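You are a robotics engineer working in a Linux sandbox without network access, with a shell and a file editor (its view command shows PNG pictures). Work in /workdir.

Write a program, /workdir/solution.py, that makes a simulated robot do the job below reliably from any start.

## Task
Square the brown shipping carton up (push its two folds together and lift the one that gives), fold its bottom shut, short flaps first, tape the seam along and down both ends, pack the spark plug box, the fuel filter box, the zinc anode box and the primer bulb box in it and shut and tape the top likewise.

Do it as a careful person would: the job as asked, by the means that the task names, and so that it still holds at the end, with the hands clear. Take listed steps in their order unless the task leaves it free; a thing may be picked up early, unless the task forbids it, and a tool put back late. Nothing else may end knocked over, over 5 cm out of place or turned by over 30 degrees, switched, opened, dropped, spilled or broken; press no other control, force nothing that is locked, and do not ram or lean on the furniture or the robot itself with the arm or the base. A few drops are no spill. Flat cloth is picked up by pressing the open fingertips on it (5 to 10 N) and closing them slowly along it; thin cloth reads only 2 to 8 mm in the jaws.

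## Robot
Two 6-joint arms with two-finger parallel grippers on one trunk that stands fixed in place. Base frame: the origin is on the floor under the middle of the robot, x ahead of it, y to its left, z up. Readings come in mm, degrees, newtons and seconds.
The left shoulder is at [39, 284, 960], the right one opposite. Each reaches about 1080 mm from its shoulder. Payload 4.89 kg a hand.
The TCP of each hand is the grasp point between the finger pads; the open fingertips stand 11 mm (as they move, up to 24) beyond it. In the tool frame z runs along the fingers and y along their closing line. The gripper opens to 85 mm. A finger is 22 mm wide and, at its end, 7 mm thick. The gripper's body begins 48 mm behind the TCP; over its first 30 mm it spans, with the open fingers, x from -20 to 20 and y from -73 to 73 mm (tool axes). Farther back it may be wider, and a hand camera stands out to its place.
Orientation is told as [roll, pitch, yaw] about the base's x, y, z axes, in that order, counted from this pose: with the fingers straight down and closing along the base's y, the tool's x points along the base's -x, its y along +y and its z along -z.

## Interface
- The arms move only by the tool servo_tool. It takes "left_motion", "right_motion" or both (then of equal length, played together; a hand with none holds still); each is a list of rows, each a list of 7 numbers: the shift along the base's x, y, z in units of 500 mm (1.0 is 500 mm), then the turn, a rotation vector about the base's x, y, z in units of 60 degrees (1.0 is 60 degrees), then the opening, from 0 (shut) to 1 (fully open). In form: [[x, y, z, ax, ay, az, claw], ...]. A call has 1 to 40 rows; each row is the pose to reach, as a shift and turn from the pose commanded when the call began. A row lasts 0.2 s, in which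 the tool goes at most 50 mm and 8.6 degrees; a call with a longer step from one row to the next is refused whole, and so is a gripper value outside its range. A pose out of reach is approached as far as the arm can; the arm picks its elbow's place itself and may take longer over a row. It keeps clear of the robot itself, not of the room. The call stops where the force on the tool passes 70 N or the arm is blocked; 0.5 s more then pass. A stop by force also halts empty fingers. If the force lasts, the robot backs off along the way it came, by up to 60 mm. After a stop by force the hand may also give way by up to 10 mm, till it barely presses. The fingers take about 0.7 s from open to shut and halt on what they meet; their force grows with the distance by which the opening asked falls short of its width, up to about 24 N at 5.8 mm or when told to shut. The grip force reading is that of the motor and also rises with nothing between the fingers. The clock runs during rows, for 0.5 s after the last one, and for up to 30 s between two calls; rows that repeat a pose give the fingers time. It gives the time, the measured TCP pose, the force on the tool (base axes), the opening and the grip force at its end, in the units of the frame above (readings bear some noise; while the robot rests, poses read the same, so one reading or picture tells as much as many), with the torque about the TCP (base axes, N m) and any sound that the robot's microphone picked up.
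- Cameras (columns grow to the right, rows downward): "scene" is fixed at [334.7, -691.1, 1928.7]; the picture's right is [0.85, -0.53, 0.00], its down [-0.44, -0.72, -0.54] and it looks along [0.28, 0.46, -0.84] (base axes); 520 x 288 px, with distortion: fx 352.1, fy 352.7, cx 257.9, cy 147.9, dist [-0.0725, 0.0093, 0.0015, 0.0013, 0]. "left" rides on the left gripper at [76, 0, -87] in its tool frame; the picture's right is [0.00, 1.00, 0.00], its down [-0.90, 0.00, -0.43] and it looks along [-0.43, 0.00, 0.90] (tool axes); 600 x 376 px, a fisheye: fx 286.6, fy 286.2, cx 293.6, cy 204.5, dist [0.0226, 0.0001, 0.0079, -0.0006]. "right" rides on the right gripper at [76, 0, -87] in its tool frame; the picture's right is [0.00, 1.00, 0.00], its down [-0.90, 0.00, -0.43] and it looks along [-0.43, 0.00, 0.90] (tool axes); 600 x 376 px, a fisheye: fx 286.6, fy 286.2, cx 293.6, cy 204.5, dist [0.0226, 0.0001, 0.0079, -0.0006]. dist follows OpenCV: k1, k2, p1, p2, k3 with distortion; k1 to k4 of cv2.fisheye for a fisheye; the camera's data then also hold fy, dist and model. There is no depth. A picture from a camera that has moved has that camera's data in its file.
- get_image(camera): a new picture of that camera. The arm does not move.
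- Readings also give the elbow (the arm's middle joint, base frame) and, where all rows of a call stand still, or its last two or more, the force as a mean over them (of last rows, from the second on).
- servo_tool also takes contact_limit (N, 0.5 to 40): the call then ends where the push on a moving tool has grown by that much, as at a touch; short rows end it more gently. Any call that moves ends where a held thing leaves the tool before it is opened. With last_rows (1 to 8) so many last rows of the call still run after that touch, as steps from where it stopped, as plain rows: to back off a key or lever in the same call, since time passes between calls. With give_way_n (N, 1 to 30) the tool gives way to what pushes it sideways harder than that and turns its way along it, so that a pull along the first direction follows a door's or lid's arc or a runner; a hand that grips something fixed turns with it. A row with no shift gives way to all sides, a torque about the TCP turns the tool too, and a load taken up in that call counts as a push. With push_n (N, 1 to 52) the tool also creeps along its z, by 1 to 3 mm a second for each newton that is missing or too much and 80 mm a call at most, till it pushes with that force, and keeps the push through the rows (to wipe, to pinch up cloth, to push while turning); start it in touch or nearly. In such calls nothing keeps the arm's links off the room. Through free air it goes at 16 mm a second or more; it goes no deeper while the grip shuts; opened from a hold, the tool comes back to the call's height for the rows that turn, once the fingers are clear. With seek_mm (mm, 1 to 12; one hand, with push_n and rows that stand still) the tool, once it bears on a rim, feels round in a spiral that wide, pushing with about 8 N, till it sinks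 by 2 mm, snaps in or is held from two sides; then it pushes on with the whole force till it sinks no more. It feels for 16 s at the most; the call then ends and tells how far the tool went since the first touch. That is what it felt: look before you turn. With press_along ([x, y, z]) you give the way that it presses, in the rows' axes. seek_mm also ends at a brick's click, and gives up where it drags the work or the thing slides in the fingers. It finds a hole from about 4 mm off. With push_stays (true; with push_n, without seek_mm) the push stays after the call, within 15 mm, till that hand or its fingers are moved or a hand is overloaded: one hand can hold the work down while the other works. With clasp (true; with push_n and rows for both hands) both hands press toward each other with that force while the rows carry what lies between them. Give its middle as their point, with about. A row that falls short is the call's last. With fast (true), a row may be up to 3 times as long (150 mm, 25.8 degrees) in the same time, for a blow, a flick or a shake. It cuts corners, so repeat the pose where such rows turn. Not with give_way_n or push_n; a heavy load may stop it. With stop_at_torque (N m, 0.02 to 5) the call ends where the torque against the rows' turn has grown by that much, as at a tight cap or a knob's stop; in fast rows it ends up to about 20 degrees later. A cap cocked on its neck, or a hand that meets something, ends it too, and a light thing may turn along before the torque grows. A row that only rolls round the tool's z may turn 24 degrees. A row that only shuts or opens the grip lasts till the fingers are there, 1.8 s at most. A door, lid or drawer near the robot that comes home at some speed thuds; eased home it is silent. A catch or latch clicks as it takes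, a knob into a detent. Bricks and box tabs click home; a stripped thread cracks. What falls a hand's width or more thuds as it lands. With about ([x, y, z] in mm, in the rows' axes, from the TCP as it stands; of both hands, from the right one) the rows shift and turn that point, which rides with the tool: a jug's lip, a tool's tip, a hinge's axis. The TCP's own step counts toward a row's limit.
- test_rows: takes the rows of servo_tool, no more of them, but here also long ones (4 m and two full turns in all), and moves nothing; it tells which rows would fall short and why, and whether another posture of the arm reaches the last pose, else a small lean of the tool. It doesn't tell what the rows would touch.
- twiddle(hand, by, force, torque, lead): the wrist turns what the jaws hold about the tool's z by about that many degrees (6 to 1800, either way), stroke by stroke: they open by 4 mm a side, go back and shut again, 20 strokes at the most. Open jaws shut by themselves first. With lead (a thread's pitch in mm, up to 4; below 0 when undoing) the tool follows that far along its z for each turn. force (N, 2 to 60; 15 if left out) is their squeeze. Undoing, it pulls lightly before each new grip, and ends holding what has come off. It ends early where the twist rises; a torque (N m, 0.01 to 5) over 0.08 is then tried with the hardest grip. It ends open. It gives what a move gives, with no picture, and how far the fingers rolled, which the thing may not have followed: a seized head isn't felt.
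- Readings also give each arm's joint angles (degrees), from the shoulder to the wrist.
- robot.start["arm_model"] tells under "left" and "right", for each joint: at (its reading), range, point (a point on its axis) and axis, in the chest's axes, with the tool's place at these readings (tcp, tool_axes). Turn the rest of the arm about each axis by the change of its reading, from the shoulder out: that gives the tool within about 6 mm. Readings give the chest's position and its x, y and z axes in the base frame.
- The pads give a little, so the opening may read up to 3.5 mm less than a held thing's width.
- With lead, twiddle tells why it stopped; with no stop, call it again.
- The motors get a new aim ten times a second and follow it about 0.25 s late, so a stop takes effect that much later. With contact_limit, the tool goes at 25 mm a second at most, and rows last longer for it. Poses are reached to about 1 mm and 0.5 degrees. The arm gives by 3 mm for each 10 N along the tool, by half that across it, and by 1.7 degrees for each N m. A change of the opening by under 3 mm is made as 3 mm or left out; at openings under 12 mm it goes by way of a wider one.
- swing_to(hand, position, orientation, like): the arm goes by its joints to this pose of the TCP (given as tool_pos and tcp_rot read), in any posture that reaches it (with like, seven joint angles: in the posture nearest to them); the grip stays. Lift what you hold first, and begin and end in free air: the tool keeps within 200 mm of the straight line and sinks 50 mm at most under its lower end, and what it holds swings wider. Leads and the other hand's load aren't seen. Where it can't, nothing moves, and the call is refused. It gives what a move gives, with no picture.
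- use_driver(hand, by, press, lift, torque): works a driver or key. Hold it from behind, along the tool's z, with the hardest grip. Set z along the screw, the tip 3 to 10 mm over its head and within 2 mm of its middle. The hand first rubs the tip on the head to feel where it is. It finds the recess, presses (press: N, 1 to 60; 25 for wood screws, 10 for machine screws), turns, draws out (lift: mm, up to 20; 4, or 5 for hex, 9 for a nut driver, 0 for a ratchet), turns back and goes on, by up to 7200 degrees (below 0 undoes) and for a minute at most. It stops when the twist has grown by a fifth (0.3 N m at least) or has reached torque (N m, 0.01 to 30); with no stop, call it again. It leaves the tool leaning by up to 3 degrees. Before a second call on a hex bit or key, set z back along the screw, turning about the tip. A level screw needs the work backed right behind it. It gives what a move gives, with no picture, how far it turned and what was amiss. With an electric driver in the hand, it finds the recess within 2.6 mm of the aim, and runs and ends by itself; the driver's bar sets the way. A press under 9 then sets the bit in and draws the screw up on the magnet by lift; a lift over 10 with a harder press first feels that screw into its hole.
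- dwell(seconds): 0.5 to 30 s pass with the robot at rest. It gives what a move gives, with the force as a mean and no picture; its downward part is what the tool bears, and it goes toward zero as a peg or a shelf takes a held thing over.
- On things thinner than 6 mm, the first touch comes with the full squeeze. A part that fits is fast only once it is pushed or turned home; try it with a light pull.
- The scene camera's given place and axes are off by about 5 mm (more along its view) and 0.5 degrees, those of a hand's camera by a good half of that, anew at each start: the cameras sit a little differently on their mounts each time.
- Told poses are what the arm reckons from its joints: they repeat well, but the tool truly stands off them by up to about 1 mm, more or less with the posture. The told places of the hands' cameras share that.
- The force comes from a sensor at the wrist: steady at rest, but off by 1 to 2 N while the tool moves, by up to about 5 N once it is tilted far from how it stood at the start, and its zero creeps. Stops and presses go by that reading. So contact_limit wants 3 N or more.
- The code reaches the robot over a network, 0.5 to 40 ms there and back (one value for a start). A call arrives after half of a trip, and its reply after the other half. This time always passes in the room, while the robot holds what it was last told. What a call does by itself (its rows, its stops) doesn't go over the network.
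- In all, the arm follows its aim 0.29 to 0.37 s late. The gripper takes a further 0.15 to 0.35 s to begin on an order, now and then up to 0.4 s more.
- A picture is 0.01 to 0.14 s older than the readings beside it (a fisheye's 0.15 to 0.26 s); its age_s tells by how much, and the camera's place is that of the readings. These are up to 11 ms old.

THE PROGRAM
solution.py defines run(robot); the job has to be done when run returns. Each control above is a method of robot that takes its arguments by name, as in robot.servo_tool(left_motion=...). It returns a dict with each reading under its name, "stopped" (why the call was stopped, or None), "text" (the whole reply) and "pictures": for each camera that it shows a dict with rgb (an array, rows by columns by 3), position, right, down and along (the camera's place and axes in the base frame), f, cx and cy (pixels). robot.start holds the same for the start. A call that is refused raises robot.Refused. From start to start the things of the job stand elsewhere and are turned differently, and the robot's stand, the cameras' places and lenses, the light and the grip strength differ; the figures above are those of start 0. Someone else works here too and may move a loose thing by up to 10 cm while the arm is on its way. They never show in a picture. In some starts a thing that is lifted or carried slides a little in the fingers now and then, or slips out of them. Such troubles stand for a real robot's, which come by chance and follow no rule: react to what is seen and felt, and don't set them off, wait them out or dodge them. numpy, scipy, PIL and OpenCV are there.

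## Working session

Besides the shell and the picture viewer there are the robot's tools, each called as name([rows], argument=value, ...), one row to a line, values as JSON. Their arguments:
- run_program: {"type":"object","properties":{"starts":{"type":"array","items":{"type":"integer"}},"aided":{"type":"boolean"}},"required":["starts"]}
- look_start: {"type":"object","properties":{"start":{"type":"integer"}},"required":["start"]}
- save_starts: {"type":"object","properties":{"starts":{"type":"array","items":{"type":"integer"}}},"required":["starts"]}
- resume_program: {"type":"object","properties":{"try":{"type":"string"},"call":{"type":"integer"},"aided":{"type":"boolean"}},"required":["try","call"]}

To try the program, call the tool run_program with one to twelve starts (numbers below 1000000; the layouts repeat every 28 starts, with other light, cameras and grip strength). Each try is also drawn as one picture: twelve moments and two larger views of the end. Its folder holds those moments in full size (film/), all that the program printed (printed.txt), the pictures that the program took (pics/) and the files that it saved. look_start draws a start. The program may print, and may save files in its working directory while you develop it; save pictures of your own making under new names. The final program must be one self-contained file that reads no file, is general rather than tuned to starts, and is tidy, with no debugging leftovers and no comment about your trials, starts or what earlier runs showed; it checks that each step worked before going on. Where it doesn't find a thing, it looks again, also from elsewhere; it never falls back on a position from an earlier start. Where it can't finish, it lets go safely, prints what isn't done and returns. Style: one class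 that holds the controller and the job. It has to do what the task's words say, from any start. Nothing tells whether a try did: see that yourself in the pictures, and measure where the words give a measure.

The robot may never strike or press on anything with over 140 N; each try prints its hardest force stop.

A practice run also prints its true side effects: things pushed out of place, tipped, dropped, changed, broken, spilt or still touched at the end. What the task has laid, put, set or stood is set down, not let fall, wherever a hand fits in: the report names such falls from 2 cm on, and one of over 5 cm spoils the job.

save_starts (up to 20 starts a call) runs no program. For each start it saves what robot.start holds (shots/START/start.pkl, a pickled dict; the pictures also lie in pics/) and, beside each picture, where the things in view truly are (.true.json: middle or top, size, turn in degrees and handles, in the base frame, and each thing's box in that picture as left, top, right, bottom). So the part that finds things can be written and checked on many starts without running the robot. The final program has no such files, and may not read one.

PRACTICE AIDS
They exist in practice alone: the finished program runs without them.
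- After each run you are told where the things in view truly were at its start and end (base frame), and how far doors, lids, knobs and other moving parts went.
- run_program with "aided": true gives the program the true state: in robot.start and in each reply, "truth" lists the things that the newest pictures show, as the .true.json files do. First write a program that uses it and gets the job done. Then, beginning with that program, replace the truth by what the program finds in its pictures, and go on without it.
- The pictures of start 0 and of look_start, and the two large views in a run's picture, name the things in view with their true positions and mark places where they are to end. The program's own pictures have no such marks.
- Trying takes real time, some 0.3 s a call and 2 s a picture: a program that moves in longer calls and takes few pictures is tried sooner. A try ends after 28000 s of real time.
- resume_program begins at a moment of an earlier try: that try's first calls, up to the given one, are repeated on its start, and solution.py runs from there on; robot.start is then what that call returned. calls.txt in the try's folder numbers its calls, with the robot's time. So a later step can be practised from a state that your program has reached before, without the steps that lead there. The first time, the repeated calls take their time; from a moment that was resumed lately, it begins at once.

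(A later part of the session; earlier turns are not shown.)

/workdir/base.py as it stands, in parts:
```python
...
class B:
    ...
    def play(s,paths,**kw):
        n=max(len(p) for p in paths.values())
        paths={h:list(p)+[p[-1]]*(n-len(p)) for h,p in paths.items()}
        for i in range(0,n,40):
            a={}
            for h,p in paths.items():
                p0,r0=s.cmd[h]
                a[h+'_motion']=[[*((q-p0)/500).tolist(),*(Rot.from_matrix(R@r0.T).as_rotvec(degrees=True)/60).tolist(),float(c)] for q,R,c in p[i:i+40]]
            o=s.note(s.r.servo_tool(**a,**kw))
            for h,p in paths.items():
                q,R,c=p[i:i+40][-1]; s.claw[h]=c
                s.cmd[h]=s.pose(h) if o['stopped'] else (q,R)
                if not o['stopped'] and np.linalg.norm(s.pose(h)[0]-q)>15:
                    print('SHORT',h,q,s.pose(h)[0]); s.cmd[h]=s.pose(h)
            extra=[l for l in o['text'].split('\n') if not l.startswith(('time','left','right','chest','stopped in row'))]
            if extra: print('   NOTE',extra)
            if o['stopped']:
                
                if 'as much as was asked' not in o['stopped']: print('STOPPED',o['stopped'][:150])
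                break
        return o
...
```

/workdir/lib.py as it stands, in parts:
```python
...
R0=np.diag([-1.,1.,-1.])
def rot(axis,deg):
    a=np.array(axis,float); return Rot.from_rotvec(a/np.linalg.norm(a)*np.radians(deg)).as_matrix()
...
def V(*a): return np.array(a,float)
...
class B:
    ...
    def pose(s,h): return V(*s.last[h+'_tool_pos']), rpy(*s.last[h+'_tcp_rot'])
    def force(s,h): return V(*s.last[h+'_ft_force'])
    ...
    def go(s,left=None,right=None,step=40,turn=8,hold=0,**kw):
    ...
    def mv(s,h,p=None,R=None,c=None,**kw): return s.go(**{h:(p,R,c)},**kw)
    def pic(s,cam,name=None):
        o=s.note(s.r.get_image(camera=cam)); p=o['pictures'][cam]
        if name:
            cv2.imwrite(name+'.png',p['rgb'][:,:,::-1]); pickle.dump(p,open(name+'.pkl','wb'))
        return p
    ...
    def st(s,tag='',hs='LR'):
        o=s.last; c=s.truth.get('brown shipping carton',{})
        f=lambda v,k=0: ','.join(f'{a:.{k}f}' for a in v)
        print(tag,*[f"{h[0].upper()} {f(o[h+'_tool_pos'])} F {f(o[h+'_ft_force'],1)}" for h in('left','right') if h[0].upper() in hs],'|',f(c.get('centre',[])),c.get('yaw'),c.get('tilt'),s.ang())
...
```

```bash
cd /workdir; cat > e1.py <<'E'
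def run(robot):
    b=B(robot)
    c=V(775,-45,740); ex=V(1,0,0); ey=V(0,1,0); ez=V(0,0,1)
    aL,aR=12,12
    RL=rot(ex,-aL)@R0; RR=rot(ex,aR)@R0
    def tcpL(e): return e-23*RL[:,2]-7*RL[:,1]
    def tcpR(e): return e-23*RR[:,2]+7*RR[:,1]
    eL=c+ey*120; eR=c-ey*270
    b.go(left=(tcpL(eL+ez*60),RL,0),right=(tcpR(eR+ez*60),RR,0),hold=3)
    b.go(left=(tcpL(eL+ez*15),),right=(tcpR(eR+ez*15),))
    b.mv('left',tcpL(eL-5*ez),contact_limit=4,step=2); zl=b.pose('left')[0][2]
    b.mv('right',tcpR(eR-5*ez),contact_limit=4,step=2); zr=b.pose('right')[0][2]
    print('table',zl,zr,'exp',tcpL(eL+ez*2.9)[2])
    b.pic('scene')
    W=lambda: b.truth['brown shipping carton left wall']['now']
    for hl,hr in [(0.8,5.5),(0.3,4),(2,7)]:
        pl=tcpL(eL); pl[2]=zl+hl; pr=tcpR(eR); pr[2]=zr+hr
        b.go(left=(pl,),right=(pr,))
        out=[]
        for k in range(10):
            d=9 if k==0 else 3
            dl=np.clip(zl+hl-b.pose('left')[0][2],-1,1); dr=np.clip(zr+hr-b.pose('right')[0][2],-1,1)
            b.go(left=(b.cmd['left'][0]-ey*d+ez*dl,),right=(b.cmd['right'][0]+ey*d+ez*dr,),step=3,hold=1)
            out.append((round(-b.force('right')[1]),W()))
            if W()>6 or b.force('right')[1]<-42: break
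        print(hl,hr,out); b.st()
        if W()>6: break
    b.pic('right','a3'); b.pic('left','a1')
E
cat lib.py e1.py > solution.py
```

```text
(no output)
```

run_program(starts=[20], aided=true)

```text
start 20: the program ran to its end; ended at 50 s after 40 calls; force stops 0; side effects: kit carton left is still touched; picture: runs/009_start20/film.png
truly, at the start (base frame, mm): brown shipping carton middle [775.0, -45.0, 742.0], turned -90.0 degrees; spark plug box middle [653.0, 298.0, 754.0], turned 78.0 degrees; brown shipping carton inside top [730.0, -45.0, 818.0], turned -90.0 degrees; fuel filter box middle [782.0, 233.0, 760.0], turned -82.0 degrees; zinc anode box middle [946.0, 152.0, 755.0], turned -36.0 degrees; primer bulb box middle [643.0, 135.0, 761.0], turned 31.0 degrees; brown shipping carton back bottom flap middle [686.0, -195.0, 751.0], turned to 0.0 degrees (shut 90.0, open 0.0); brown shipping carton back wall middle [775.0, -195.0, 751.0], turned to 178.0 degrees (shut 90.0, open 0.0); brown shipping carton front bottom flap middle [686.0, -45.0, 742.0], turned to 0.0 degrees (shut 90.0, open 0.0); brown shipping carton left bottom flap middle [690.0, -10.0, 748.0], turned to 0.0 degrees (shut 90.0, open 0.0); brown shipping carton back top flap middle [864.0, -195.0, 751.0], turned to 0.0 degrees (shut 90.0, open 0.0); brown shipping carton left wall middle [775.0, -10.0, 748.0], turned to 2.0 degrees (shut 90.0, open 0.0); red tape gun middle [794.0, -456.0, 769.0], turned 10.0 degrees; brown shipping carton front top flap middle [864.0, -45.0, 742.0], turned to 0.0 degrees (shut 90.0, open 0.0); brown shipping carton left top flap middle [860.0, -10.0, 748.0], turned to 0.0 degrees (shut 90.0, open 0.0)
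truly, at the end (base frame, mm): brown shipping carton middle [776.0, -83.0, 742.0], turned -90.0 degrees; spark plug box middle [653.0, 298.0, 754.0], turned 78.0 degrees; brown shipping carton inside top [731.0, -83.0, 818.0], turned -90.0 degrees; fuel filter box middle [782.0, 233.0, 760.0], turned -82.0 degrees; zinc anode box middle [946.0, 152.0, 755.0], turned -36.0 degrees; primer bulb box middle [643.0, 135.0, 761.0], turned 31.0 degrees; brown shipping carton back wall middle [775.0, -233.0, 751.0], turned to 178.0 degrees (shut 90.0, open 0.0); brown shipping carton left wall middle [776.0, -48.0, 748.0], turned to 2.0 degrees (shut 90.0, open 0.0); brown shipping carton back top flap middle [864.0, -233.0, 751.0], turned to 0.0 degrees (shut 90.0, open 0.0); brown shipping carton back bottom flap middle [687.0, -233.0, 751.0], turned to 0.0 degrees (shut 90.0, open 0.0); brown shipping carton left bottom flap middle [691.0, -48.0, 748.0], turned to 0.0 degrees (shut 90.0, open 0.0); brown shipping carton left top flap middle [861.0, -48.0, 748.0], turned to 0.0 degrees (shut 90.0, open 0.0); brown shipping carton front bottom flap middle [687.0, -83.0, 742.0], turned to 0.0 degrees (shut 90.0, open 0.0); brown shipping carton front top flap middle [865.0, -83.0, 742.0], turned to 0.0 degrees (shut 90.0, open 0.0); red tape gun middle [794.0, -456.0, 769.0], turned 10.0 degrees; carton leaflet middle [1159.0, -120.0, 873.0], turned -90.0 degrees
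truly, parts that move: brown shipping carton back bottom flap turns from 90 (shut) to 0 (open) degrees: 0 at the start, 0 to 0 on the way, 0 at the end; brown shipping carton back wall turns from 90 (shut) to 0 (open) degrees: 178 at the start, 178 to 178 on the way, 178 at the end; brown shipping carton front bottom flap turns from 90 (shut) to 0 (open) degrees: 0 at the start, 0 to 0 on the way, 0 at the end; brown shipping carton left bottom flap turns from 90 (shut) to 0 (open) degrees: 0 at the start, 0 to 0 on the way, 0 at the end; brown shipping carton back top flap turns from 90 (shut) to 0 (open) degrees: 0 at the start, 0 to 0 on the way, 0 at the end; brown shipping carton left wall turns from 90 (shut) to 0 (open) degrees: 2 at the start, 2 to 2 on the way, 2 at the end; brown shipping carton front top flap turns from 90 (shut) to 0 (open) degrees: 0 at the start, 0 to 0 on the way, 0 at the end; brown shipping carton left top flap turns from 90 (shut) to 0 (open) degrees: 0 at the start, 0 to 0 on the way, 0 at the end
table 764.3 773.7 exp 766.8527766526018
0.8 5.5 [(0, 2.0), (1, 2.0), (1, 2.0), (1, 2.0), (1, 2.0), (1, 2.0), (1, 2.0), (1, 2.0), (1, 2.0), (1, 2.0)]
 L 776,38,765 F 0.7,0.4,0.2 R 775,-276,779 F -0.1,-0.7,0.2 | 776,-83,742 -90.0 0 W 2 B(l,r,f,b) 0,-,0,0 T 0,-,0,0
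0.3 4 [(1, 2.0), (0, 2.0), (0, 2.0), (1, 2.0), (0, 2.0), (1, 2.0), (1, 2.0), (0, 2.0), (0, 2.0), (1, 2.0)]
 L 776,37,765 F 0.8,0.6,0.3 R 775,-276,778 F 0.3,-0.7,-0.3 | 776,-83,742 -90.0 0 W 2 B(l,r,f,b) 0,-,0,0 T 0,-,0,0
2 7 [(0, 2.0), (1, 2.0), (1, 2.0), (1, 2.0), (0, 2.0), (1, 2.0), (1, 2.0), (1, 2.0), (1, 2.0), (1, 2.0)]
 L 775,37,767 F 0.7,0.2,0.4 R 775,-276,781 F 0.1,-0.8,-0.7 | 776,-83,742 -90.0 0 W 2 B(l,r,f,b) 0,-,0,0 T 0,-,0,0
```

```bash
cd /workdir; sed -i 's/eL=c+ey\*120; eR=c-ey\*270/eL=c+ey*133; eR=c-ey*283/' e1.py; cat lib.py e1.py > solution.py
```

```text
(no output)
```

run_program(starts=[20], aided=true)

```text
start 20: the program ran to its end; ended at 32 s after 25 calls; force stops 0; side effects: kit carton is still touched; kit carton right is still touched; kit carton back is still touched; kit carton left is still touched; picture: runs/010_start20/film.png
truly, at the start (base frame, mm): brown shipping carton middle [775.0, -45.0, 742.0], turned -90.0 degrees; spark plug box middle [653.0, 298.0, 754.0], turned 78.0 degrees; brown shipping carton inside top [730.0, -45.0, 818.0], turned -90.0 degrees; fuel filter box middle [782.0, 233.0, 760.0], turned -82.0 degrees; zinc anode box middle [946.0, 152.0, 755.0], turned -36.0 degrees; primer bulb box middle [643.0, 135.0, 761.0], turned 31.0 degrees; brown shipping carton back bottom flap middle [686.0, -195.0, 751.0], turned to 0.0 degrees (shut 90.0, open 0.0); brown shipping carton back wall middle [775.0, -195.0, 751.0], turned to 178.0 degrees (shut 90.0, open 0.0); brown shipping carton front bottom flap middle [686.0, -45.0, 742.0], turned to 0.0 degrees (shut 90.0, open 0.0); brown shipping carton left bottom flap middle [690.0, -10.0, 748.0], turned to 0.0 degrees (shut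 90.0, open 0.0); brown shipping carton back top flap middle [864.0, -195.0, 751.0], turned to 0.0 degrees (shut 90.0, open 0.0); brown shipping carton left wall middle [775.0, -10.0, 748.0], turned to 2.0 degrees (shut 90.0, open 0.0); red tape gun middle [794.0, -456.0, 769.0], turned 10.0 degrees; brown shipping carton front top flap middle [864.0, -45.0, 742.0], turned to 0.0 degrees (shut 90.0, open 0.0); brown shipping carton left top flap middle [860.0, -10.0, 748.0], turned to 0.0 degrees (shut 90.0, open 0.0)
truly, at the end (base frame, mm): brown shipping carton middle [775.0, -45.0, 742.0], turned -90.0 degrees; spark plug box middle [653.0, 298.0, 754.0], turned 78.0 degrees; brown shipping carton inside top [730.0, -45.0, 818.0], turned -90.0 degrees; fuel filter box middle [782.0, 233.0, 760.0], turned -82.0 degrees; zinc anode box middle [946.0, 152.0, 755.0], turned -36.0 degrees; primer bulb box middle [643.0, 135.0, 761.0], turned 31.0 degrees; brown shipping carton left wall middle [775.0, -10.0, 748.0], turned to 2.1 degrees (shut 90.0, open 0.0); brown shipping carton right wall middle [775.0, -230.0, 745.0], turned to 2.1 degrees (shut 90.0, open 0.0); brown shipping carton back wall middle [775.0, -195.0, 751.0], turned to 177.9 degrees (shut 90.0, open 0.0); brown shipping carton left top flap middle [860.0, -10.0, 748.0], turned to 0.0 degrees (shut 90.0, open 0.0); brown shipping carton left bottom flap middle [690.0, -10.0, 748.0], turned to 0.0 degrees (shut 90.0, open 0.0); brown shipping carton right bottom flap middle [690.0, -230.0, 745.0], turned to -0.0 degrees (shut 90.0, open 0.0); red tape gun middle [794.0, -456.0, 769.0], turned 10.0 degrees; brown shipping carton back top flap middle [864.0, -195.0, 751.0], turned to 0.0 degrees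 (shut 90.0, open 0.0); brown shipping carton back bottom flap middle [686.0, -195.0, 751.0], turned to 0.0 degrees (shut 90.0, open 0.0); brown shipping carton front top flap middle [864.0, -45.0, 742.0], turned to 0.1 degrees (shut 90.0, open 0.0)
truly, parts that move: brown shipping carton back bottom flap turns from 90 (shut) to 0 (open) degrees: 0 at the start, 0 to 0 on the way, 0 at the end; brown shipping carton back wall turns from 90 (shut) to 0 (open) degrees: 178 at the start, 177.6 to 178 on the way, 177.9 at the end; brown shipping carton front bottom flap turns from 90 (shut) to 0 (open) degrees: 0 at the start, 0 to 0.1 on the way, 0.1 at the end; brown shipping carton left bottom flap turns from 90 (shut) to 0 (open) degrees: 0 at the start, 0 to 0 on the way, 0 at the end; brown shipping carton back top flap turns from 90 (shut) to 0 (open) degrees: 0 at the start, 0 to 0 on the way, 0 at the end; brown shipping carton left wall turns from 90 (shut) to 0 (open) degrees: 2 at the start, 2 to 2.3 on the way, 2.1 at the end; brown shipping carton front top flap turns from 90 (shut) to 0 (open) degrees: 0 at the start, 0 to 0.1 on the way, 0.1 at the end; brown shipping carton left top flap turns from 90 (shut) to 0 (open) degrees: 0 at the start, 0 to 0 on the way, 0 at the end
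table 764.3 764.2 exp 766.8527766526018
SHORT left [775.   55.9 762.2] [777.3  71.6 766. ]
SHORT right [ 775.  -295.9  768.2] [ 775.7 -311.3  770.4]
0.8 5.5 [(0, 2.0), (3, 2.0), (10, 2.0), (17, 2.0), (24, 2.0), (29, 2.0), (35, 2.0), (40, 2.0), (49, 2.0)]
 L 778,71,766 F -3.6,49.5,10.2 R 776,-311,771 F -1.2,-49.1,2.7 | 777,-45,742 -90.0 0 W 2 B(l,r,f,b) 0,-,0,0 T 0,-,0,0
0.3 4 [(29, 2.0), (35, 2.0), (43, 2.0)]
 L 775,71,766 F -3.0,43.6,15.3 R 776,-311,771 F -2.2,-43.4,12.7 | 775,-45,742 -90.0 0 W 2 B(l,r,f,b) 0,-,0,0 T 0,-,0,0
2 7 [(28, 2.0), (35, 2.3), (43, 2.1)]
 L 775,71,766 F 0.1,40.8,2.5 R 775,-311,771 F -0.4,-42.8,0.6 | 775,-45,742 -90.0 0 W 2 B(l,r,f,b) 0,-,0,0 T 0,-,0,0
```

```bash
cd /workdir; cat > e1.py <<'E'
def run(robot):
    b=B(robot)
    c=V(740,-45,740); ex=V(1,0,0); ey=V(0,1,0); ez=V(0,0,1)
    aL,aR=35,38
    RL=rot(ex,-aL)@R0; RR=rot(ex,aR)@R0
    def tcpL(e): return e-23*RL[:,2]-8*RL[:,1]
    def tcpR(e): return e-23*RR[:,2]-7*RR[:,1]
    eL=c+ey*119; eR=c-ey*269
    b.go(left=(tcpL(eL+ez*60),RL,16/85),right=(tcpR(eR+ez*60),RR,0),hold=3)
    b.go(left=(tcpL(eL+ez*15),),right=(tcpR(eR+ez*20),))
    b.mv('left',tcpL(eL-5*ez),contact_limit=4,step=2); zl=b.pose('left')[0][2]
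    b.mv('right',tcpR(eR-5*ez),contact_limit=4,step=2); zr=b.pose('right')[0][2]
    print('table',zl,zr,'exp',tcpL(eL+ez*4)[2],tcpR(eR+ez*8.6)[2])
    b.pic('scene'); b.pic('left','a0')
    W=lambda: b.truth['brown shipping carton left wall']['now']
    for hl,hr in [(0.3,0.5),(0.3,1.7),(1.5,0.5),(0,0)]:
        pl=tcpL(eL); pl[2]=zl+hl; pr=tcpR(eR); pr[2]=zr+hr
        b.go(left=(pl,),right=(pr,))
        out=[]
        for k in range(10):
            d=8 if k==0 else 2
            dl=np.clip(zl+hl-b.pose('left')[0][2],-1,1); dr=np.clip(zr+hr-b.pose('right')[0][2],-1,1)
            b.go(left=(b.cmd['left'][0]-ey*d+ez*dl,),right=(b.cmd['right'][0]+ey*d+ez*dr,),step=3,hold=1)
            out.append((round(-b.force('right')[1]),W()))
            if W()>6 or b.force('right')[1]<-24: break
        print(hl,hr,out); b.st()
        if W()>6: break
    b.pic('right','a3'); b.pic('left','a1')
E
cat lib.py e1.py > solution.py
```

```text
(no output)
```

run_program(starts=[20], aided=true)

```text
start 20: the program ran to its end; ended at 51 s after 45 calls; force stops 0; side effects: kit carton is still touched; kit carton right is still touched; kit carton back is still touched; kit carton left is still touched; picture: runs/011_start20/film.png
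truly, at the start (base frame, mm): brown shipping carton middle [775.0, -45.0, 742.0], turned -90.0 degrees; spark plug box middle [653.0, 298.0, 754.0], turned 78.0 degrees; brown shipping carton inside top [730.0, -45.0, 818.0], turned -90.0 degrees; fuel filter box middle [782.0, 233.0, 760.0], turned -82.0 degrees; zinc anode box middle [946.0, 152.0, 755.0], turned -36.0 degrees; primer bulb box middle [643.0, 135.0, 761.0], turned 31.0 degrees; brown shipping carton back bottom flap middle [686.0, -195.0, 751.0], turned to 0.0 degrees (shut 90.0, open 0.0); brown shipping carton back wall middle [775.0, -195.0, 751.0], turned to 178.0 degrees (shut 90.0, open 0.0); brown shipping carton front bottom flap middle [686.0, -45.0, 742.0], turned to 0.0 degrees (shut 90.0, open 0.0); brown shipping carton left bottom flap middle [690.0, -10.0, 748.0], turned to 0.0 degrees (shut 90.0, open 0.0); brown shipping carton back top flap middle [864.0, -195.0, 751.0], turned to 0.0 degrees (shut 90.0, open 0.0); brown shipping carton left wall middle [775.0, -10.0, 748.0], turned to 2.0 degrees (shut 90.0, open 0.0); red tape gun middle [794.0, -456.0, 769.0], turned 10.0 degrees; brown shipping carton front top flap middle [864.0, -45.0, 742.0], turned to 0.0 degrees (shut 90.0, open 0.0); brown shipping carton left top flap middle [860.0, -10.0, 748.0], turned to 0.0 degrees (shut 90.0, open 0.0)
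truly, at the end (base frame, mm): brown shipping carton middle [776.0, -45.0, 742.0], turned -90.0 degrees; spark plug box middle [653.0, 298.0, 754.0], turned 78.0 degrees; brown shipping carton inside top [732.0, -45.0, 818.0], turned -90.0 degrees; fuel filter box middle [782.0, 233.0, 760.0], turned -82.0 degrees; zinc anode box middle [946.0, 152.0, 755.0], turned -36.0 degrees; primer bulb box middle [643.0, 135.0, 761.0], turned 31.0 degrees; brown shipping carton left wall middle [777.0, -10.0, 748.0], turned to 2.1 degrees (shut 90.0, open 0.0); brown shipping carton left bottom flap middle [692.0, -10.0, 748.0], turned to 0.0 degrees (shut 90.0, open 0.0); brown shipping carton right bottom flap middle [691.0, -230.0, 744.0], turned to -0.0 degrees (shut 90.0, open 0.0); brown shipping carton front bottom flap middle [688.0, -45.0, 742.0], turned to 0.1 degrees (shut 90.0, open 0.0); brown shipping carton back wall middle [776.0, -195.0, 751.0], turned to 177.9 degrees (shut 90.0, open 0.0); brown shipping carton back bottom flap middle [687.0, -195.0, 751.0], turned to 0.0 degrees (shut 90.0, open 0.0); brown shipping carton left top flap middle [861.0, -11.0, 748.0], turned to 0.0 degrees (shut 90.0, open 0.0); red tape gun middle [794.0, -456.0, 769.0], turned 10.0 degrees; brown shipping carton front top flap middle [865.0, -46.0, 742.0], turned to 0.0 degrees (shut 90.0, open 0.0); brown shipping carton back top flap middle [865.0, -196.0, 751.0], turned to 0.0 degrees (shut 90.0, open 0.0)
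truly, parts that move: brown shipping carton back bottom flap turns from 90 (shut) to 0 (open) degrees: 0 at the start, 0 to 0 on the way, 0 at the end; brown shipping carton back wall turns from 90 (shut) to 0 (open) degrees: 178 at the start, 177.6 to 178 on the way, 177.9 at the end; brown shipping carton front bottom flap turns from 90 (shut) to 0 (open) degrees: 0 at the start, 0 to 0.1 on the way, 0.1 at the end; brown shipping carton left bottom flap turns from 90 (shut) to 0 (open) degrees: 0 at the start, 0 to 0 on the way, 0 at the end; brown shipping carton back top flap turns from 90 (shut) to 0 (open) degrees: 0 at the start, 0 to 0 on the way, 0 at the end; brown shipping carton left wall turns from 90 (shut) to 0 (open) degrees: 2 at the start, 2 to 2.4 on the way, 2.1 at the end; brown shipping carton front top flap turns from 90 (shut) to 0 (open) degrees: 0 at the start, 0 to 0 on the way, 0 at the end; brown shipping carton left top flap turns from 90 (shut) to 0 (open) degrees: 0 at the start, 0 to 0 on the way, 0 at the end
table 767.9 761.5 exp 767.4291085094552 762.414617005675
0.3 0.5 [(1, 2.0), (1, 2.0), (6, 2.0), (9, 2.0), (14, 2.0), (19, 2.0), (22, 2.0), (27, 2.2)]
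 L 741,68,769 F -0.6,23.7,6.1 R 740,-322,763 F -0.4,-26.9,-1.0 | 776,-45,742 -90.0 0 W 2 B(l,r,f,b) 0,-,0,0 T 0,-,-0,0
0.3 1.7 [(1, 2.0), (1, 2.0), (4, 2.0), (9, 2.0), (13, 2.4), (17, 2.4), (21, 2.4), (24, 2.2), (31, 2.4)]
 L 742,68,769 F -1.8,26.7,9.9 R 741,-322,764 F -0.1,-31.0,-0.7 | 776,-46,742 -90.0 0 W 2 B(l,r,f,b) 0,-,0,0 T 0,-,0,0
1.5 0.5 [(2, 2.0), (2, 2.0), (5, 2.0), (9, 2.0), (13, 2.0), (16, 2.0), (22, 2.0), (26, 2.0)]
 L 741,68,770 F 0.8,24.3,1.6 R 741,-322,763 F -0.3,-26.1,0.8 | 777,-46,742 -90.0 0 W 2 B(l,r,f,b) 0,-,0,0 T 0,-,0,0
0 0 [(1, 2.0), (2, 2.0), (5, 2.0), (9, 2.0), (14, 2.0), (19, 2.0), (22, 2.0), (26, 2.1)]
 L 741,68,769 F -0.4,23.5,6.2 R 741,-322,762 F -0.3,-26.4,-1.3 | 776,-45,742 -90.0 0 W 2 B(l,r,f,b) 0,-,0,0 T 0,-,0,0
```

```bash
cd /workdir; d=$(ls -d runs/* | tail -1); python3 - <<E
import cv2,numpy as np
ims=[cv2.resize(cv2.imread('$d/'+n+'.png')[170:300,220:380],None,fx=3.5,fy=3.5,interpolation=cv2.INTER_CUBIC) for n in('a0','a1','a3')]
cv2.imwrite('v/t.png',(255*(np.hstack(ims)/255.)**.7).astype(np.uint8))
E
```

```text
(no output)
```

View /workdir/v/t.png

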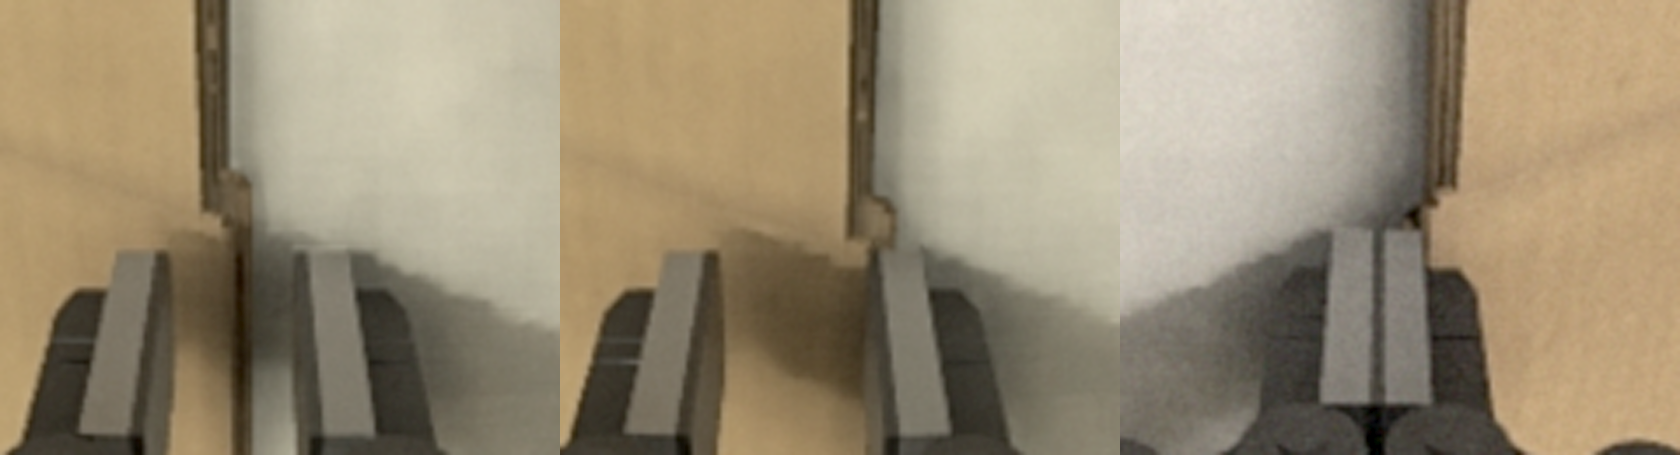

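```bash
cd /workdir; cat > e1.py <<'E'
def run(robot):
    b=B(robot)
    c=V(775,-45,740); ex=V(1,0,0); ey=V(0,1,0); ez=V(0,0,1)
    aR=38
    RL=R0; RR=rot(ex,aR)@R0
    def tcpR(e): return e-23*RR[:,2]-7*RR[:,1]
    eR=c-ey*269-ex*35
    pl=V(650-11-3,-55,763+4)
    b.go(left=(pl+ez*50,RL,0),right=(tcpR(eR+ez*60),RR,0),hold=3)
    b.go(left=(pl+ez*2,),right=(tcpR(eR+ez*20),))
    b.mv('right',tcpR(eR-5*ez),contact_limit=4,step=2); zr=b.pose('right')[0][2]
    b.pic('scene')
    b.mv('left',pl+ez*1+ex*6); b.mv('left',b.cmd['left'][0]-ez*8,contact_limit=4,step=2); b.st('strip')
    b.mv('left',b.cmd['left'][0]-ez*7); b.st('press')
    b.mv('right',b.cmd['right'][0]+ez*0.5+ey*7,hold=2); b.st('free')
    for k in range(8):
        b.mv('right',b.cmd['right'][0]+ey*1.5,hold=1)
        if b.force('right')[1]<-5: break
    b.st('push')
    p0=b.cmd['right'][0].copy()
    for th in [3,4,6,8,10,14,18,12,6,2]:
        t=np.radians(th); t0=np.radians(2)
        b.mv('right',p0+ez*150*(np.sin(t)-np.sin(t0))+ey*(150*(np.cos(t0)-np.cos(t))),step=3,hold=3); b.st(f'th{th} {b.truth["brown shipping carton left wall"]["now"]}')
    b.pic('left','a1')
E
cat lib.py e1.py > solution.py
```

```text
(no output)
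```

run_program(starts=[20], aided=true)

```text
start 20: the program ran to its end; ended at 34 s after 23 calls; force stops 0; side effects: kit carton right is still touched; kit carton back is still touched; kit carton front bottom is still touched; picture: runs/012_start20/film.png
truly, at the start (base frame, mm): brown shipping carton middle [775.0, -45.0, 742.0], turned -90.0 degrees; spark plug box middle [653.0, 298.0, 754.0], turned 78.0 degrees; brown shipping carton inside top [730.0, -45.0, 818.0], turned -90.0 degrees; fuel filter box middle [782.0, 233.0, 760.0], turned -82.0 degrees; zinc anode box middle [946.0, 152.0, 755.0], turned -36.0 degrees; primer bulb box middle [643.0, 135.0, 761.0], turned 31.0 degrees; brown shipping carton back bottom flap middle [686.0, -195.0, 751.0], turned to 0.0 degrees (shut 90.0, open 0.0); brown shipping carton back wall middle [775.0, -195.0, 751.0], turned to 178.0 degrees (shut 90.0, open 0.0); brown shipping carton front bottom flap middle [686.0, -45.0, 742.0], turned to 0.0 degrees (shut 90.0, open 0.0); brown shipping carton left bottom flap middle [690.0, -10.0, 748.0], turned to 0.0 degrees (shut 90.0, open 0.0); brown shipping carton back top flap middle [864.0, -195.0, 751.0], turned to 0.0 degrees (shut 90.0, open 0.0); brown shipping carton left wall middle [775.0, -10.0, 748.0], turned to 2.0 degrees (shut 90.0, open 0.0); red tape gun middle [794.0, -456.0, 769.0], turned 10.0 degrees; brown shipping carton front top flap middle [864.0, -45.0, 742.0], turned to 0.0 degrees (shut 90.0, open 0.0); brown shipping carton left top flap middle [860.0, -10.0, 748.0], turned to 0.0 degrees (shut 90.0, open 0.0)
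truly, at the end (base frame, mm): spark plug box middle [653.0, 298.0, 754.0], turned 78.0 degrees; brown shipping carton inside top [732.0, -44.0, 819.0], turned -90.0 degrees; fuel filter box middle [782.0, 233.0, 760.0], turned -82.0 degrees; zinc anode box middle [946.0, 152.0, 755.0], turned -36.0 degrees; primer bulb box middle [643.0, 135.0, 761.0], turned 31.0 degrees; brown shipping carton front bottom flap middle [688.0, -44.0, 742.0], turned to -0.1 degrees (shut 90.0, open 0.0); brown shipping carton left bottom flap middle [692.0, -9.0, 748.0], turned to -0.2 degrees (shut 90.0, open 0.0); brown shipping carton right bottom flap middle [692.0, -229.0, 744.0], turned to 0.0 degrees (shut 90.0, open 0.0); brown shipping carton back wall middle [777.0, -194.0, 751.0], turned to 178.0 degrees (shut 90.0, open 0.0); brown shipping carton back bottom flap middle [688.0, -194.0, 751.0], turned to 0.1 degrees (shut 90.0, open 0.0); brown shipping carton left wall middle [777.0, -9.0, 748.0], turned to 2.0 degrees (shut 90.0, open 0.0); red tape gun middle [794.0, -456.0, 769.0], turned 10.0 degrees; brown shipping carton back top flap middle [866.0, -193.0, 751.0], turned to 0.0 degrees (shut 90.0, open 0.0); brown shipping carton left top flap middle [861.0, -8.0, 748.0], turned to 0.0 degrees (shut 90.0, open 0.0); brown shipping carton front top flap middle [865.0, -44.0, 742.0], turned to -0.0 degrees (shut 90.0, open 0.0)
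truly, parts that move: brown shipping carton back bottom flap turns from 90 (shut) to 0 (open) degrees: 0 at the start, 0 to 0.1 on the way, 0.1 at the end; brown shipping carton back wall turns from 90 (shut) to 0 (open) degrees: 178 at the start, 164.5 to 178 on the way, 178 at the end; brown shipping carton front bottom flap turns from 90 (shut) to 0 (open) degrees: 0 at the start, -0.5 to 0.3 on the way, -0.1 at the end; brown shipping carton left bottom flap turns from 90 (shut) to 0 (open) degrees: 0 at the start, -0.2 to 1.5 on the way, -0.2 at the end; brown shipping carton back top flap turns from 90 (shut) to 0 (open) degrees: 0 at the start, 0 to 0 on the way, 0 at the end; brown shipping carton left wall turns from 90 (shut) to 0 (open) degrees: 2 at the start, 2 to 15.5 on the way, 2 at the end; brown shipping carton front top flap turns from 90 (shut) to 0 (open) degrees: 0 at the start, 0 to 0 on the way, -0 at the end; brown shipping carton left top flap turns from 90 (shut) to 0 (open) degrees: 0 at the start, 0 to 0 on the way, 0 at the end
strip L 642,-55,767 F -0.2,0.0,0.4 R 740,-334,762 F 0.0,-1.5,-1.1 | 776,-45,742 -90.0 0 W 2 B(l,r,f,b) 0,-,-0,0 T 0,-,0,0
press L 642,-55,767 F -3.4,2.3,13.7 R 740,-334,762 F 0.5,-1.4,-1.0 | 776,-45,742 -90.0 0 W 2 B(l,r,f,b) 0,-,-0,0 T 0,-,0,0
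free L 642,-55,767 F -3.6,2.5,13.8 R 740,-326,762 F -0.6,-1.1,-1.1 | 776,-45,742 -90.0 0 W 2 B(l,r,f,b) 0,-,-0,0 T 0,-,0,0
push L 643,-55,767 F -3.6,2.4,13.8 R 740,-323,763 F 1.9,-6.8,-2.0 | 776,-45,742 -90.0 0 W 2 B(l,r,f,b) 0,-,-0,0 T 0,-,0,0
th3 2.9 L 643,-55,767 F -3.5,2.7,13.9 R 740,-323,765 F 2.4,-6.5,-2.0 | 776,-45,742 -90.0 0 W 3 B(l,r,f,b) 0,-,-0,0 T 0,-,0,0
th4 3.8 L 643,-55,767 F -3.7,2.5,13.7 R 740,-323,767 F 2.2,-6.9,-1.8 | 776,-45,742 -90.0 0 W 4 B(l,r,f,b) 0,-,-0,0 T 0,-,-0,0
th6 6.0 L 643,-55,767 F -3.3,2.8,13.9 R 741,-322,773 F 1.4,-8.5,-2.2 | 776,-45,742 -90.0 0 W 6 B(l,r,f,b) 0,-,-0,0 T 0,-,-0,0
th8 8.0 L 643,-54,767 F -3.4,2.5,13.8 R 741,-322,778 F 2.1,-7.0,-1.8 | 776,-45,742 -90.0 0 W 8 B(l,r,f,b) 0,-,-0,0 T 0,-,-0,0
th10 9.7 L 643,-54,767 F -3.3,2.8,13.8 R 740,-321,782 F 1.3,-7.6,-2.0 | 776,-45,742 -90.0 0 W 10 B(l,r,f,b) 0,-,-0,0 T 0,-,-0,0
th14 13.9 L 643,-54,767 F -3.3,3.0,13.8 R 741,-318,793 F 1.3,-7.2,-2.5 | 776,-45,742 -90.0 0 W 14 B(l,r,f,b) 0,-,-0,0 T 0,-,-0,0
th18 15.5 L 643,-54,767 F -2.9,3.5,14.1 R 741,-316,802 F 2.3,-8.1,-4.8 | 777,-44,745 -90.0 1 W 16 B(l,r,f,b) 2,-,-0,0 T 0,-,-0,0
th12 11.1 L 643,-54,767 F -1.8,2.8,13.5 R 740,-319,788 F 1.2,-5.6,-1.4 | 777,-44,742 -90.0 0 W 11 B(l,r,f,b) -0,-,0,0 T 0,-,-0,0
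th6 5.1 L 643,-54,767 F -1.7,2.8,13.4 R 740,-322,773 F 2.3,-4.6,-1.5 | 777,-44,742 -90.0 0 W 5 B(l,r,f,b) -0,-,0,0 T 0,-,-0,0
th2 2.0 L 643,-54,767 F -1.5,2.9,13.1 R 741,-322,763 F -0.3,-4.2,0.6 | 777,-44,742 -90.0 0 W 2 B(l,r,f,b) -0,-,-0,0 T 0,-,-0,0
```

```bash
cd /workdir; cat > e1.py <<'E'
def run(robot):
    b=B(robot)
    c=V(760,-45,740); ex=V(1,0,0); ey=V(0,1,0); ez=V(0,0,1)
    aL,aR=12,25
    RL=rot(ex,-aL)@R0; RR=rot(ex,aR)@R0
    def tcpL(e): return e-23*RL[:,2]+7*RL[:,1]
    def tcpR(e): return e-23*RR[:,2]-7*RR[:,1]
    c=V(745,-45,740)
    eL=c+ey*119; eR=c-ey*269
    b.go(left=(tcpL(eL+ez*60),RL,0),right=(tcpR(eR+ez*60),RR,0),hold=3)
    b.go(left=(tcpL(eL+ez*15),),right=(tcpR(eR+ez*20),))
    b.mv('left',tcpL(eL-5*ez),contact_limit=4,step=2); zl=b.pose('left')[0][2]
    b.mv('right',tcpR(eR-5*ez),contact_limit=4,step=2); zr=b.pose('right')[0][2]
    print('table',zl,zr,'exp',tcpL(eL+ez*2.9)[2],tcpR(eR+ez*5.9)[2])
    b.pic('scene')
    W=lambda: b.truth['brown shipping carton left wall']['now']
    hl,hr=0,3.5
    pl=tcpL(eL); pl[2]=zl+hl; pr=tcpR(eR); pr[2]=zr+hr
    b.go(left=(pl,),right=(pr,))
    b.go(left=(pl-ey*13,),right=(pr+ey*13,),step=3,hold=1); b.st('in')
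    b.go(right=(b.cmd['right'][0]+ez*25+ey,),step=4,hold=1); b.st('lift')
    for k in range(12):
        b.go(left=(b.cmd['left'][0]-ey*2,),right=(b.cmd['right'][0]+ey*2,),step=3,hold=2)
        b.st(f'{W()}')
        if W()>6 or b.force('right')[1]<-55: break
    b.pic('right','a3'); b.pic('left','a1')
E
sed -i 's/np.linalg.norm(s.pose(h)\[0\]-q)>15:/np.linalg.norm(s.pose(h)[0]-q)>12+0.6*np.linalg.norm(s.force(h)):/' base.py; cat base.py kin.py cam.py > lib.py; cat lib.py e1.py > solution.py
```

```text
(no output)
```

run_program(starts=[20], aided=true)

```text
start 20: the program ran to its end; ended at 17 s after 12 calls; force stops 0; side effects: kit carton is still touched; kit carton right is still touched; kit carton back is still touched; kit carton left is still touched; picture: runs/013_start20/film.png
truly, at the start (base frame, mm): brown shipping carton middle [775.0, -45.0, 742.0], turned -90.0 degrees; spark plug box middle [653.0, 298.0, 754.0], turned 78.0 degrees; brown shipping carton inside top [730.0, -45.0, 818.0], turned -90.0 degrees; fuel filter box middle [782.0, 233.0, 760.0], turned -82.0 degrees; zinc anode box middle [946.0, 152.0, 755.0], turned -36.0 degrees; primer bulb box middle [643.0, 135.0, 761.0], turned 31.0 degrees; brown shipping carton back bottom flap middle [686.0, -195.0, 751.0], turned to 0.0 degrees (shut 90.0, open 0.0); brown shipping carton back wall middle [775.0, -195.0, 751.0], turned to 178.0 degrees (shut 90.0, open 0.0); brown shipping carton front bottom flap middle [686.0, -45.0, 742.0], turned to 0.0 degrees (shut 90.0, open 0.0); brown shipping carton left bottom flap middle [690.0, -10.0, 748.0], turned to 0.0 degrees (shut 90.0, open 0.0); brown shipping carton back top flap middle [864.0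, -195.0, 751.0], turned to 0.0 degrees (shut 90.0, open 0.0); brown shipping carton left wall middle [775.0, -10.0, 748.0], turned to 2.0 degrees (shut 90.0, open 0.0); red tape gun middle [794.0, -456.0, 769.0], turned 10.0 degrees; brown shipping carton front top flap middle [864.0, -45.0, 742.0], turned to 0.0 degrees (shut 90.0, open 0.0); brown shipping carton left top flap middle [860.0, -10.0, 748.0], turned to 0.0 degrees (shut 90.0, open 0.0)
truly, at the end (base frame, mm): brown shipping carton middle [775.0, -46.0, 742.0], turned -90.0 degrees; spark plug box middle [653.0, 298.0, 754.0], turned 78.0 degrees; brown shipping carton inside top [731.0, -46.0, 818.0], turned -90.0 degrees; fuel filter box middle [782.0, 233.0, 760.0], turned -82.0 degrees; zinc anode box middle [946.0, 152.0, 755.0], turned -36.0 degrees; primer bulb box middle [643.0, 135.0, 761.0], turned 31.0 degrees; brown shipping carton left wall middle [775.0, -9.0, 761.0], turned to 12.0 degrees (shut 90.0, open 0.0); brown shipping carton right wall middle [775.0, -230.0, 757.0], turned to 12.0 degrees (shut 90.0, open 0.0); brown shipping carton left bottom flap middle [690.0, -9.0, 761.0], turned to 0.0 degrees (shut 90.0, open 0.0); brown shipping carton right bottom flap middle [690.0, -229.0, 757.0], turned to -0.0 degrees (shut 90.0, open 0.0); brown shipping carton back wall middle [775.0, -193.0, 777.0], turned to 168.0 degrees (shut 90.0, open 0.0); brown shipping carton front bottom flap middle [686.0, -46.0, 742.0], turned to 0.0 degrees (shut 90.0, open 0.0); brown shipping carton back bottom flap middle [686.0, -192.0, 777.0], turned to 0.0 degrees (shut 90.0, open 0.0); brown shipping carton left top flap middle [860.0, -9.0, 761.0], turned to 0.0 degrees (shut 90.0, open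 0.0); red tape gun middle [794.0, -456.0, 769.0], turned 10.0 degrees; brown shipping carton back top flap middle [864.0, -193.0, 777.0], turned to 0.0 degrees (shut 90.0, open 0.0)
truly, parts that move: brown shipping carton back bottom flap turns from 90 (shut) to 0 (open) degrees: 0 at the start, 0 to 0 on the way, 0 at the end; brown shipping carton back wall turns from 90 (shut) to 0 (open) degrees: 178 at the start, 168 to 178 on the way, 168 at the end; brown shipping carton front bottom flap turns from 90 (shut) to 0 (open) degrees: 0 at the start, 0 to 0 on the way, 0 at the end; brown shipping carton left bottom flap turns from 90 (shut) to 0 (open) degrees: 0 at the start, 0 to 0 on the way, 0 at the end; brown shipping carton back top flap turns from 90 (shut) to 0 (open) degrees: 0 at the start, 0 to 0 on the way, 0 at the end; brown shipping carton left wall turns from 90 (shut) to 0 (open) degrees: 2 at the start, 2 to 12 on the way, 12 at the end; brown shipping carton front top flap turns from 90 (shut) to 0 (open) degrees: 0 at the start, 0 to 0 on the way, 0 at the end; brown shipping carton left top flap turns from 90 (shut) to 0 (open) degrees: 0 at the start, 0 to 0 on the way, 0 at the end
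table 764.3 763.5 exp 763.9420129811532 763.7867512696581
in L 745,74,765 F 0.9,5.0,0.1 R 745,-319,767 F -0.5,-5.9,-0.7 | 775,-45,742 -90.0 0 W 2 B(l,r,f,b) 0,-,0,0 T 0,-,0,0
lift L 745,74,765 F 0.9,5.1,0.0 R 745,-318,792 F -0.4,-5.8,-1.7 | 775,-45,749 -90.0 4 W 2 B(l,r,f,b) 0,-,0,0 T 0,-,0,0
2.0 L 745,74,765 F 0.4,8.6,-0.3 R 746,-318,792 F -0.2,-9.1,-1.3 | 775,-45,749 -90.0 4 W 2 B(l,r,f,b) 0,-,0,0 T 0,-,0,0
12.0 L 746,73,765 F 0.6,12.0,1.8 R 745,-316,792 F -0.2,-11.7,-0.7 | 775,-46,742 -90.0 0 W 12 B(l,r,f,b) 0,-,0,0 T 0,-,0,0
```

```bash
cd /workdir
python3 - <<'E'
s=open('e1.py').read()
s=s[:s.index("    b.pic('right','a3')")]+'''    H=V(745,-45-110,743.5)
    def eAt(th,pre,dy=0):
        t=np.radians(th); return H+ey*dy+(150-pre)*(-ey*np.cos(t)+ez*np.sin(t))
    def tl(a,y):
        R=rot(ex,-a)@R0; e=V(745,y,741+14*np.sin(np.radians(a))); return (e-23*R[:,2]+7*R[:,1],R)
    for th,a in [(20,20),(30,35),(45,50),(60,50),(75,50),(90,50),(100,50),(110,50),(118,50)]:
        b.go(left=tl(a,63),right=(tcpR(eAt(th,5)),),step=8,hold=2); b.st(f'{th}')
    b.pic('scene','a2')
    for th in [110,100,90,80,70,60,50,40,30]:
        b.go(right=(tcpR(eAt(th,5)),),step=8,hold=2); b.st(f'{th}')
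        if th==80: 
            b.pic('right','a3'); b.pic('left','a1')
    for th in [45,60,75,90]:
        b.go(right=(tcpR(eAt(th,5)),),step=8)
    b.mv('right',b.cmd['right'][0]+ez*30,hold=5); b.st('released'); b.pic('scene','a4')
'''
open('e1.py','w').write(s)
E
cat lib.py e1.py > solution.py
```

```text
(no output)
```

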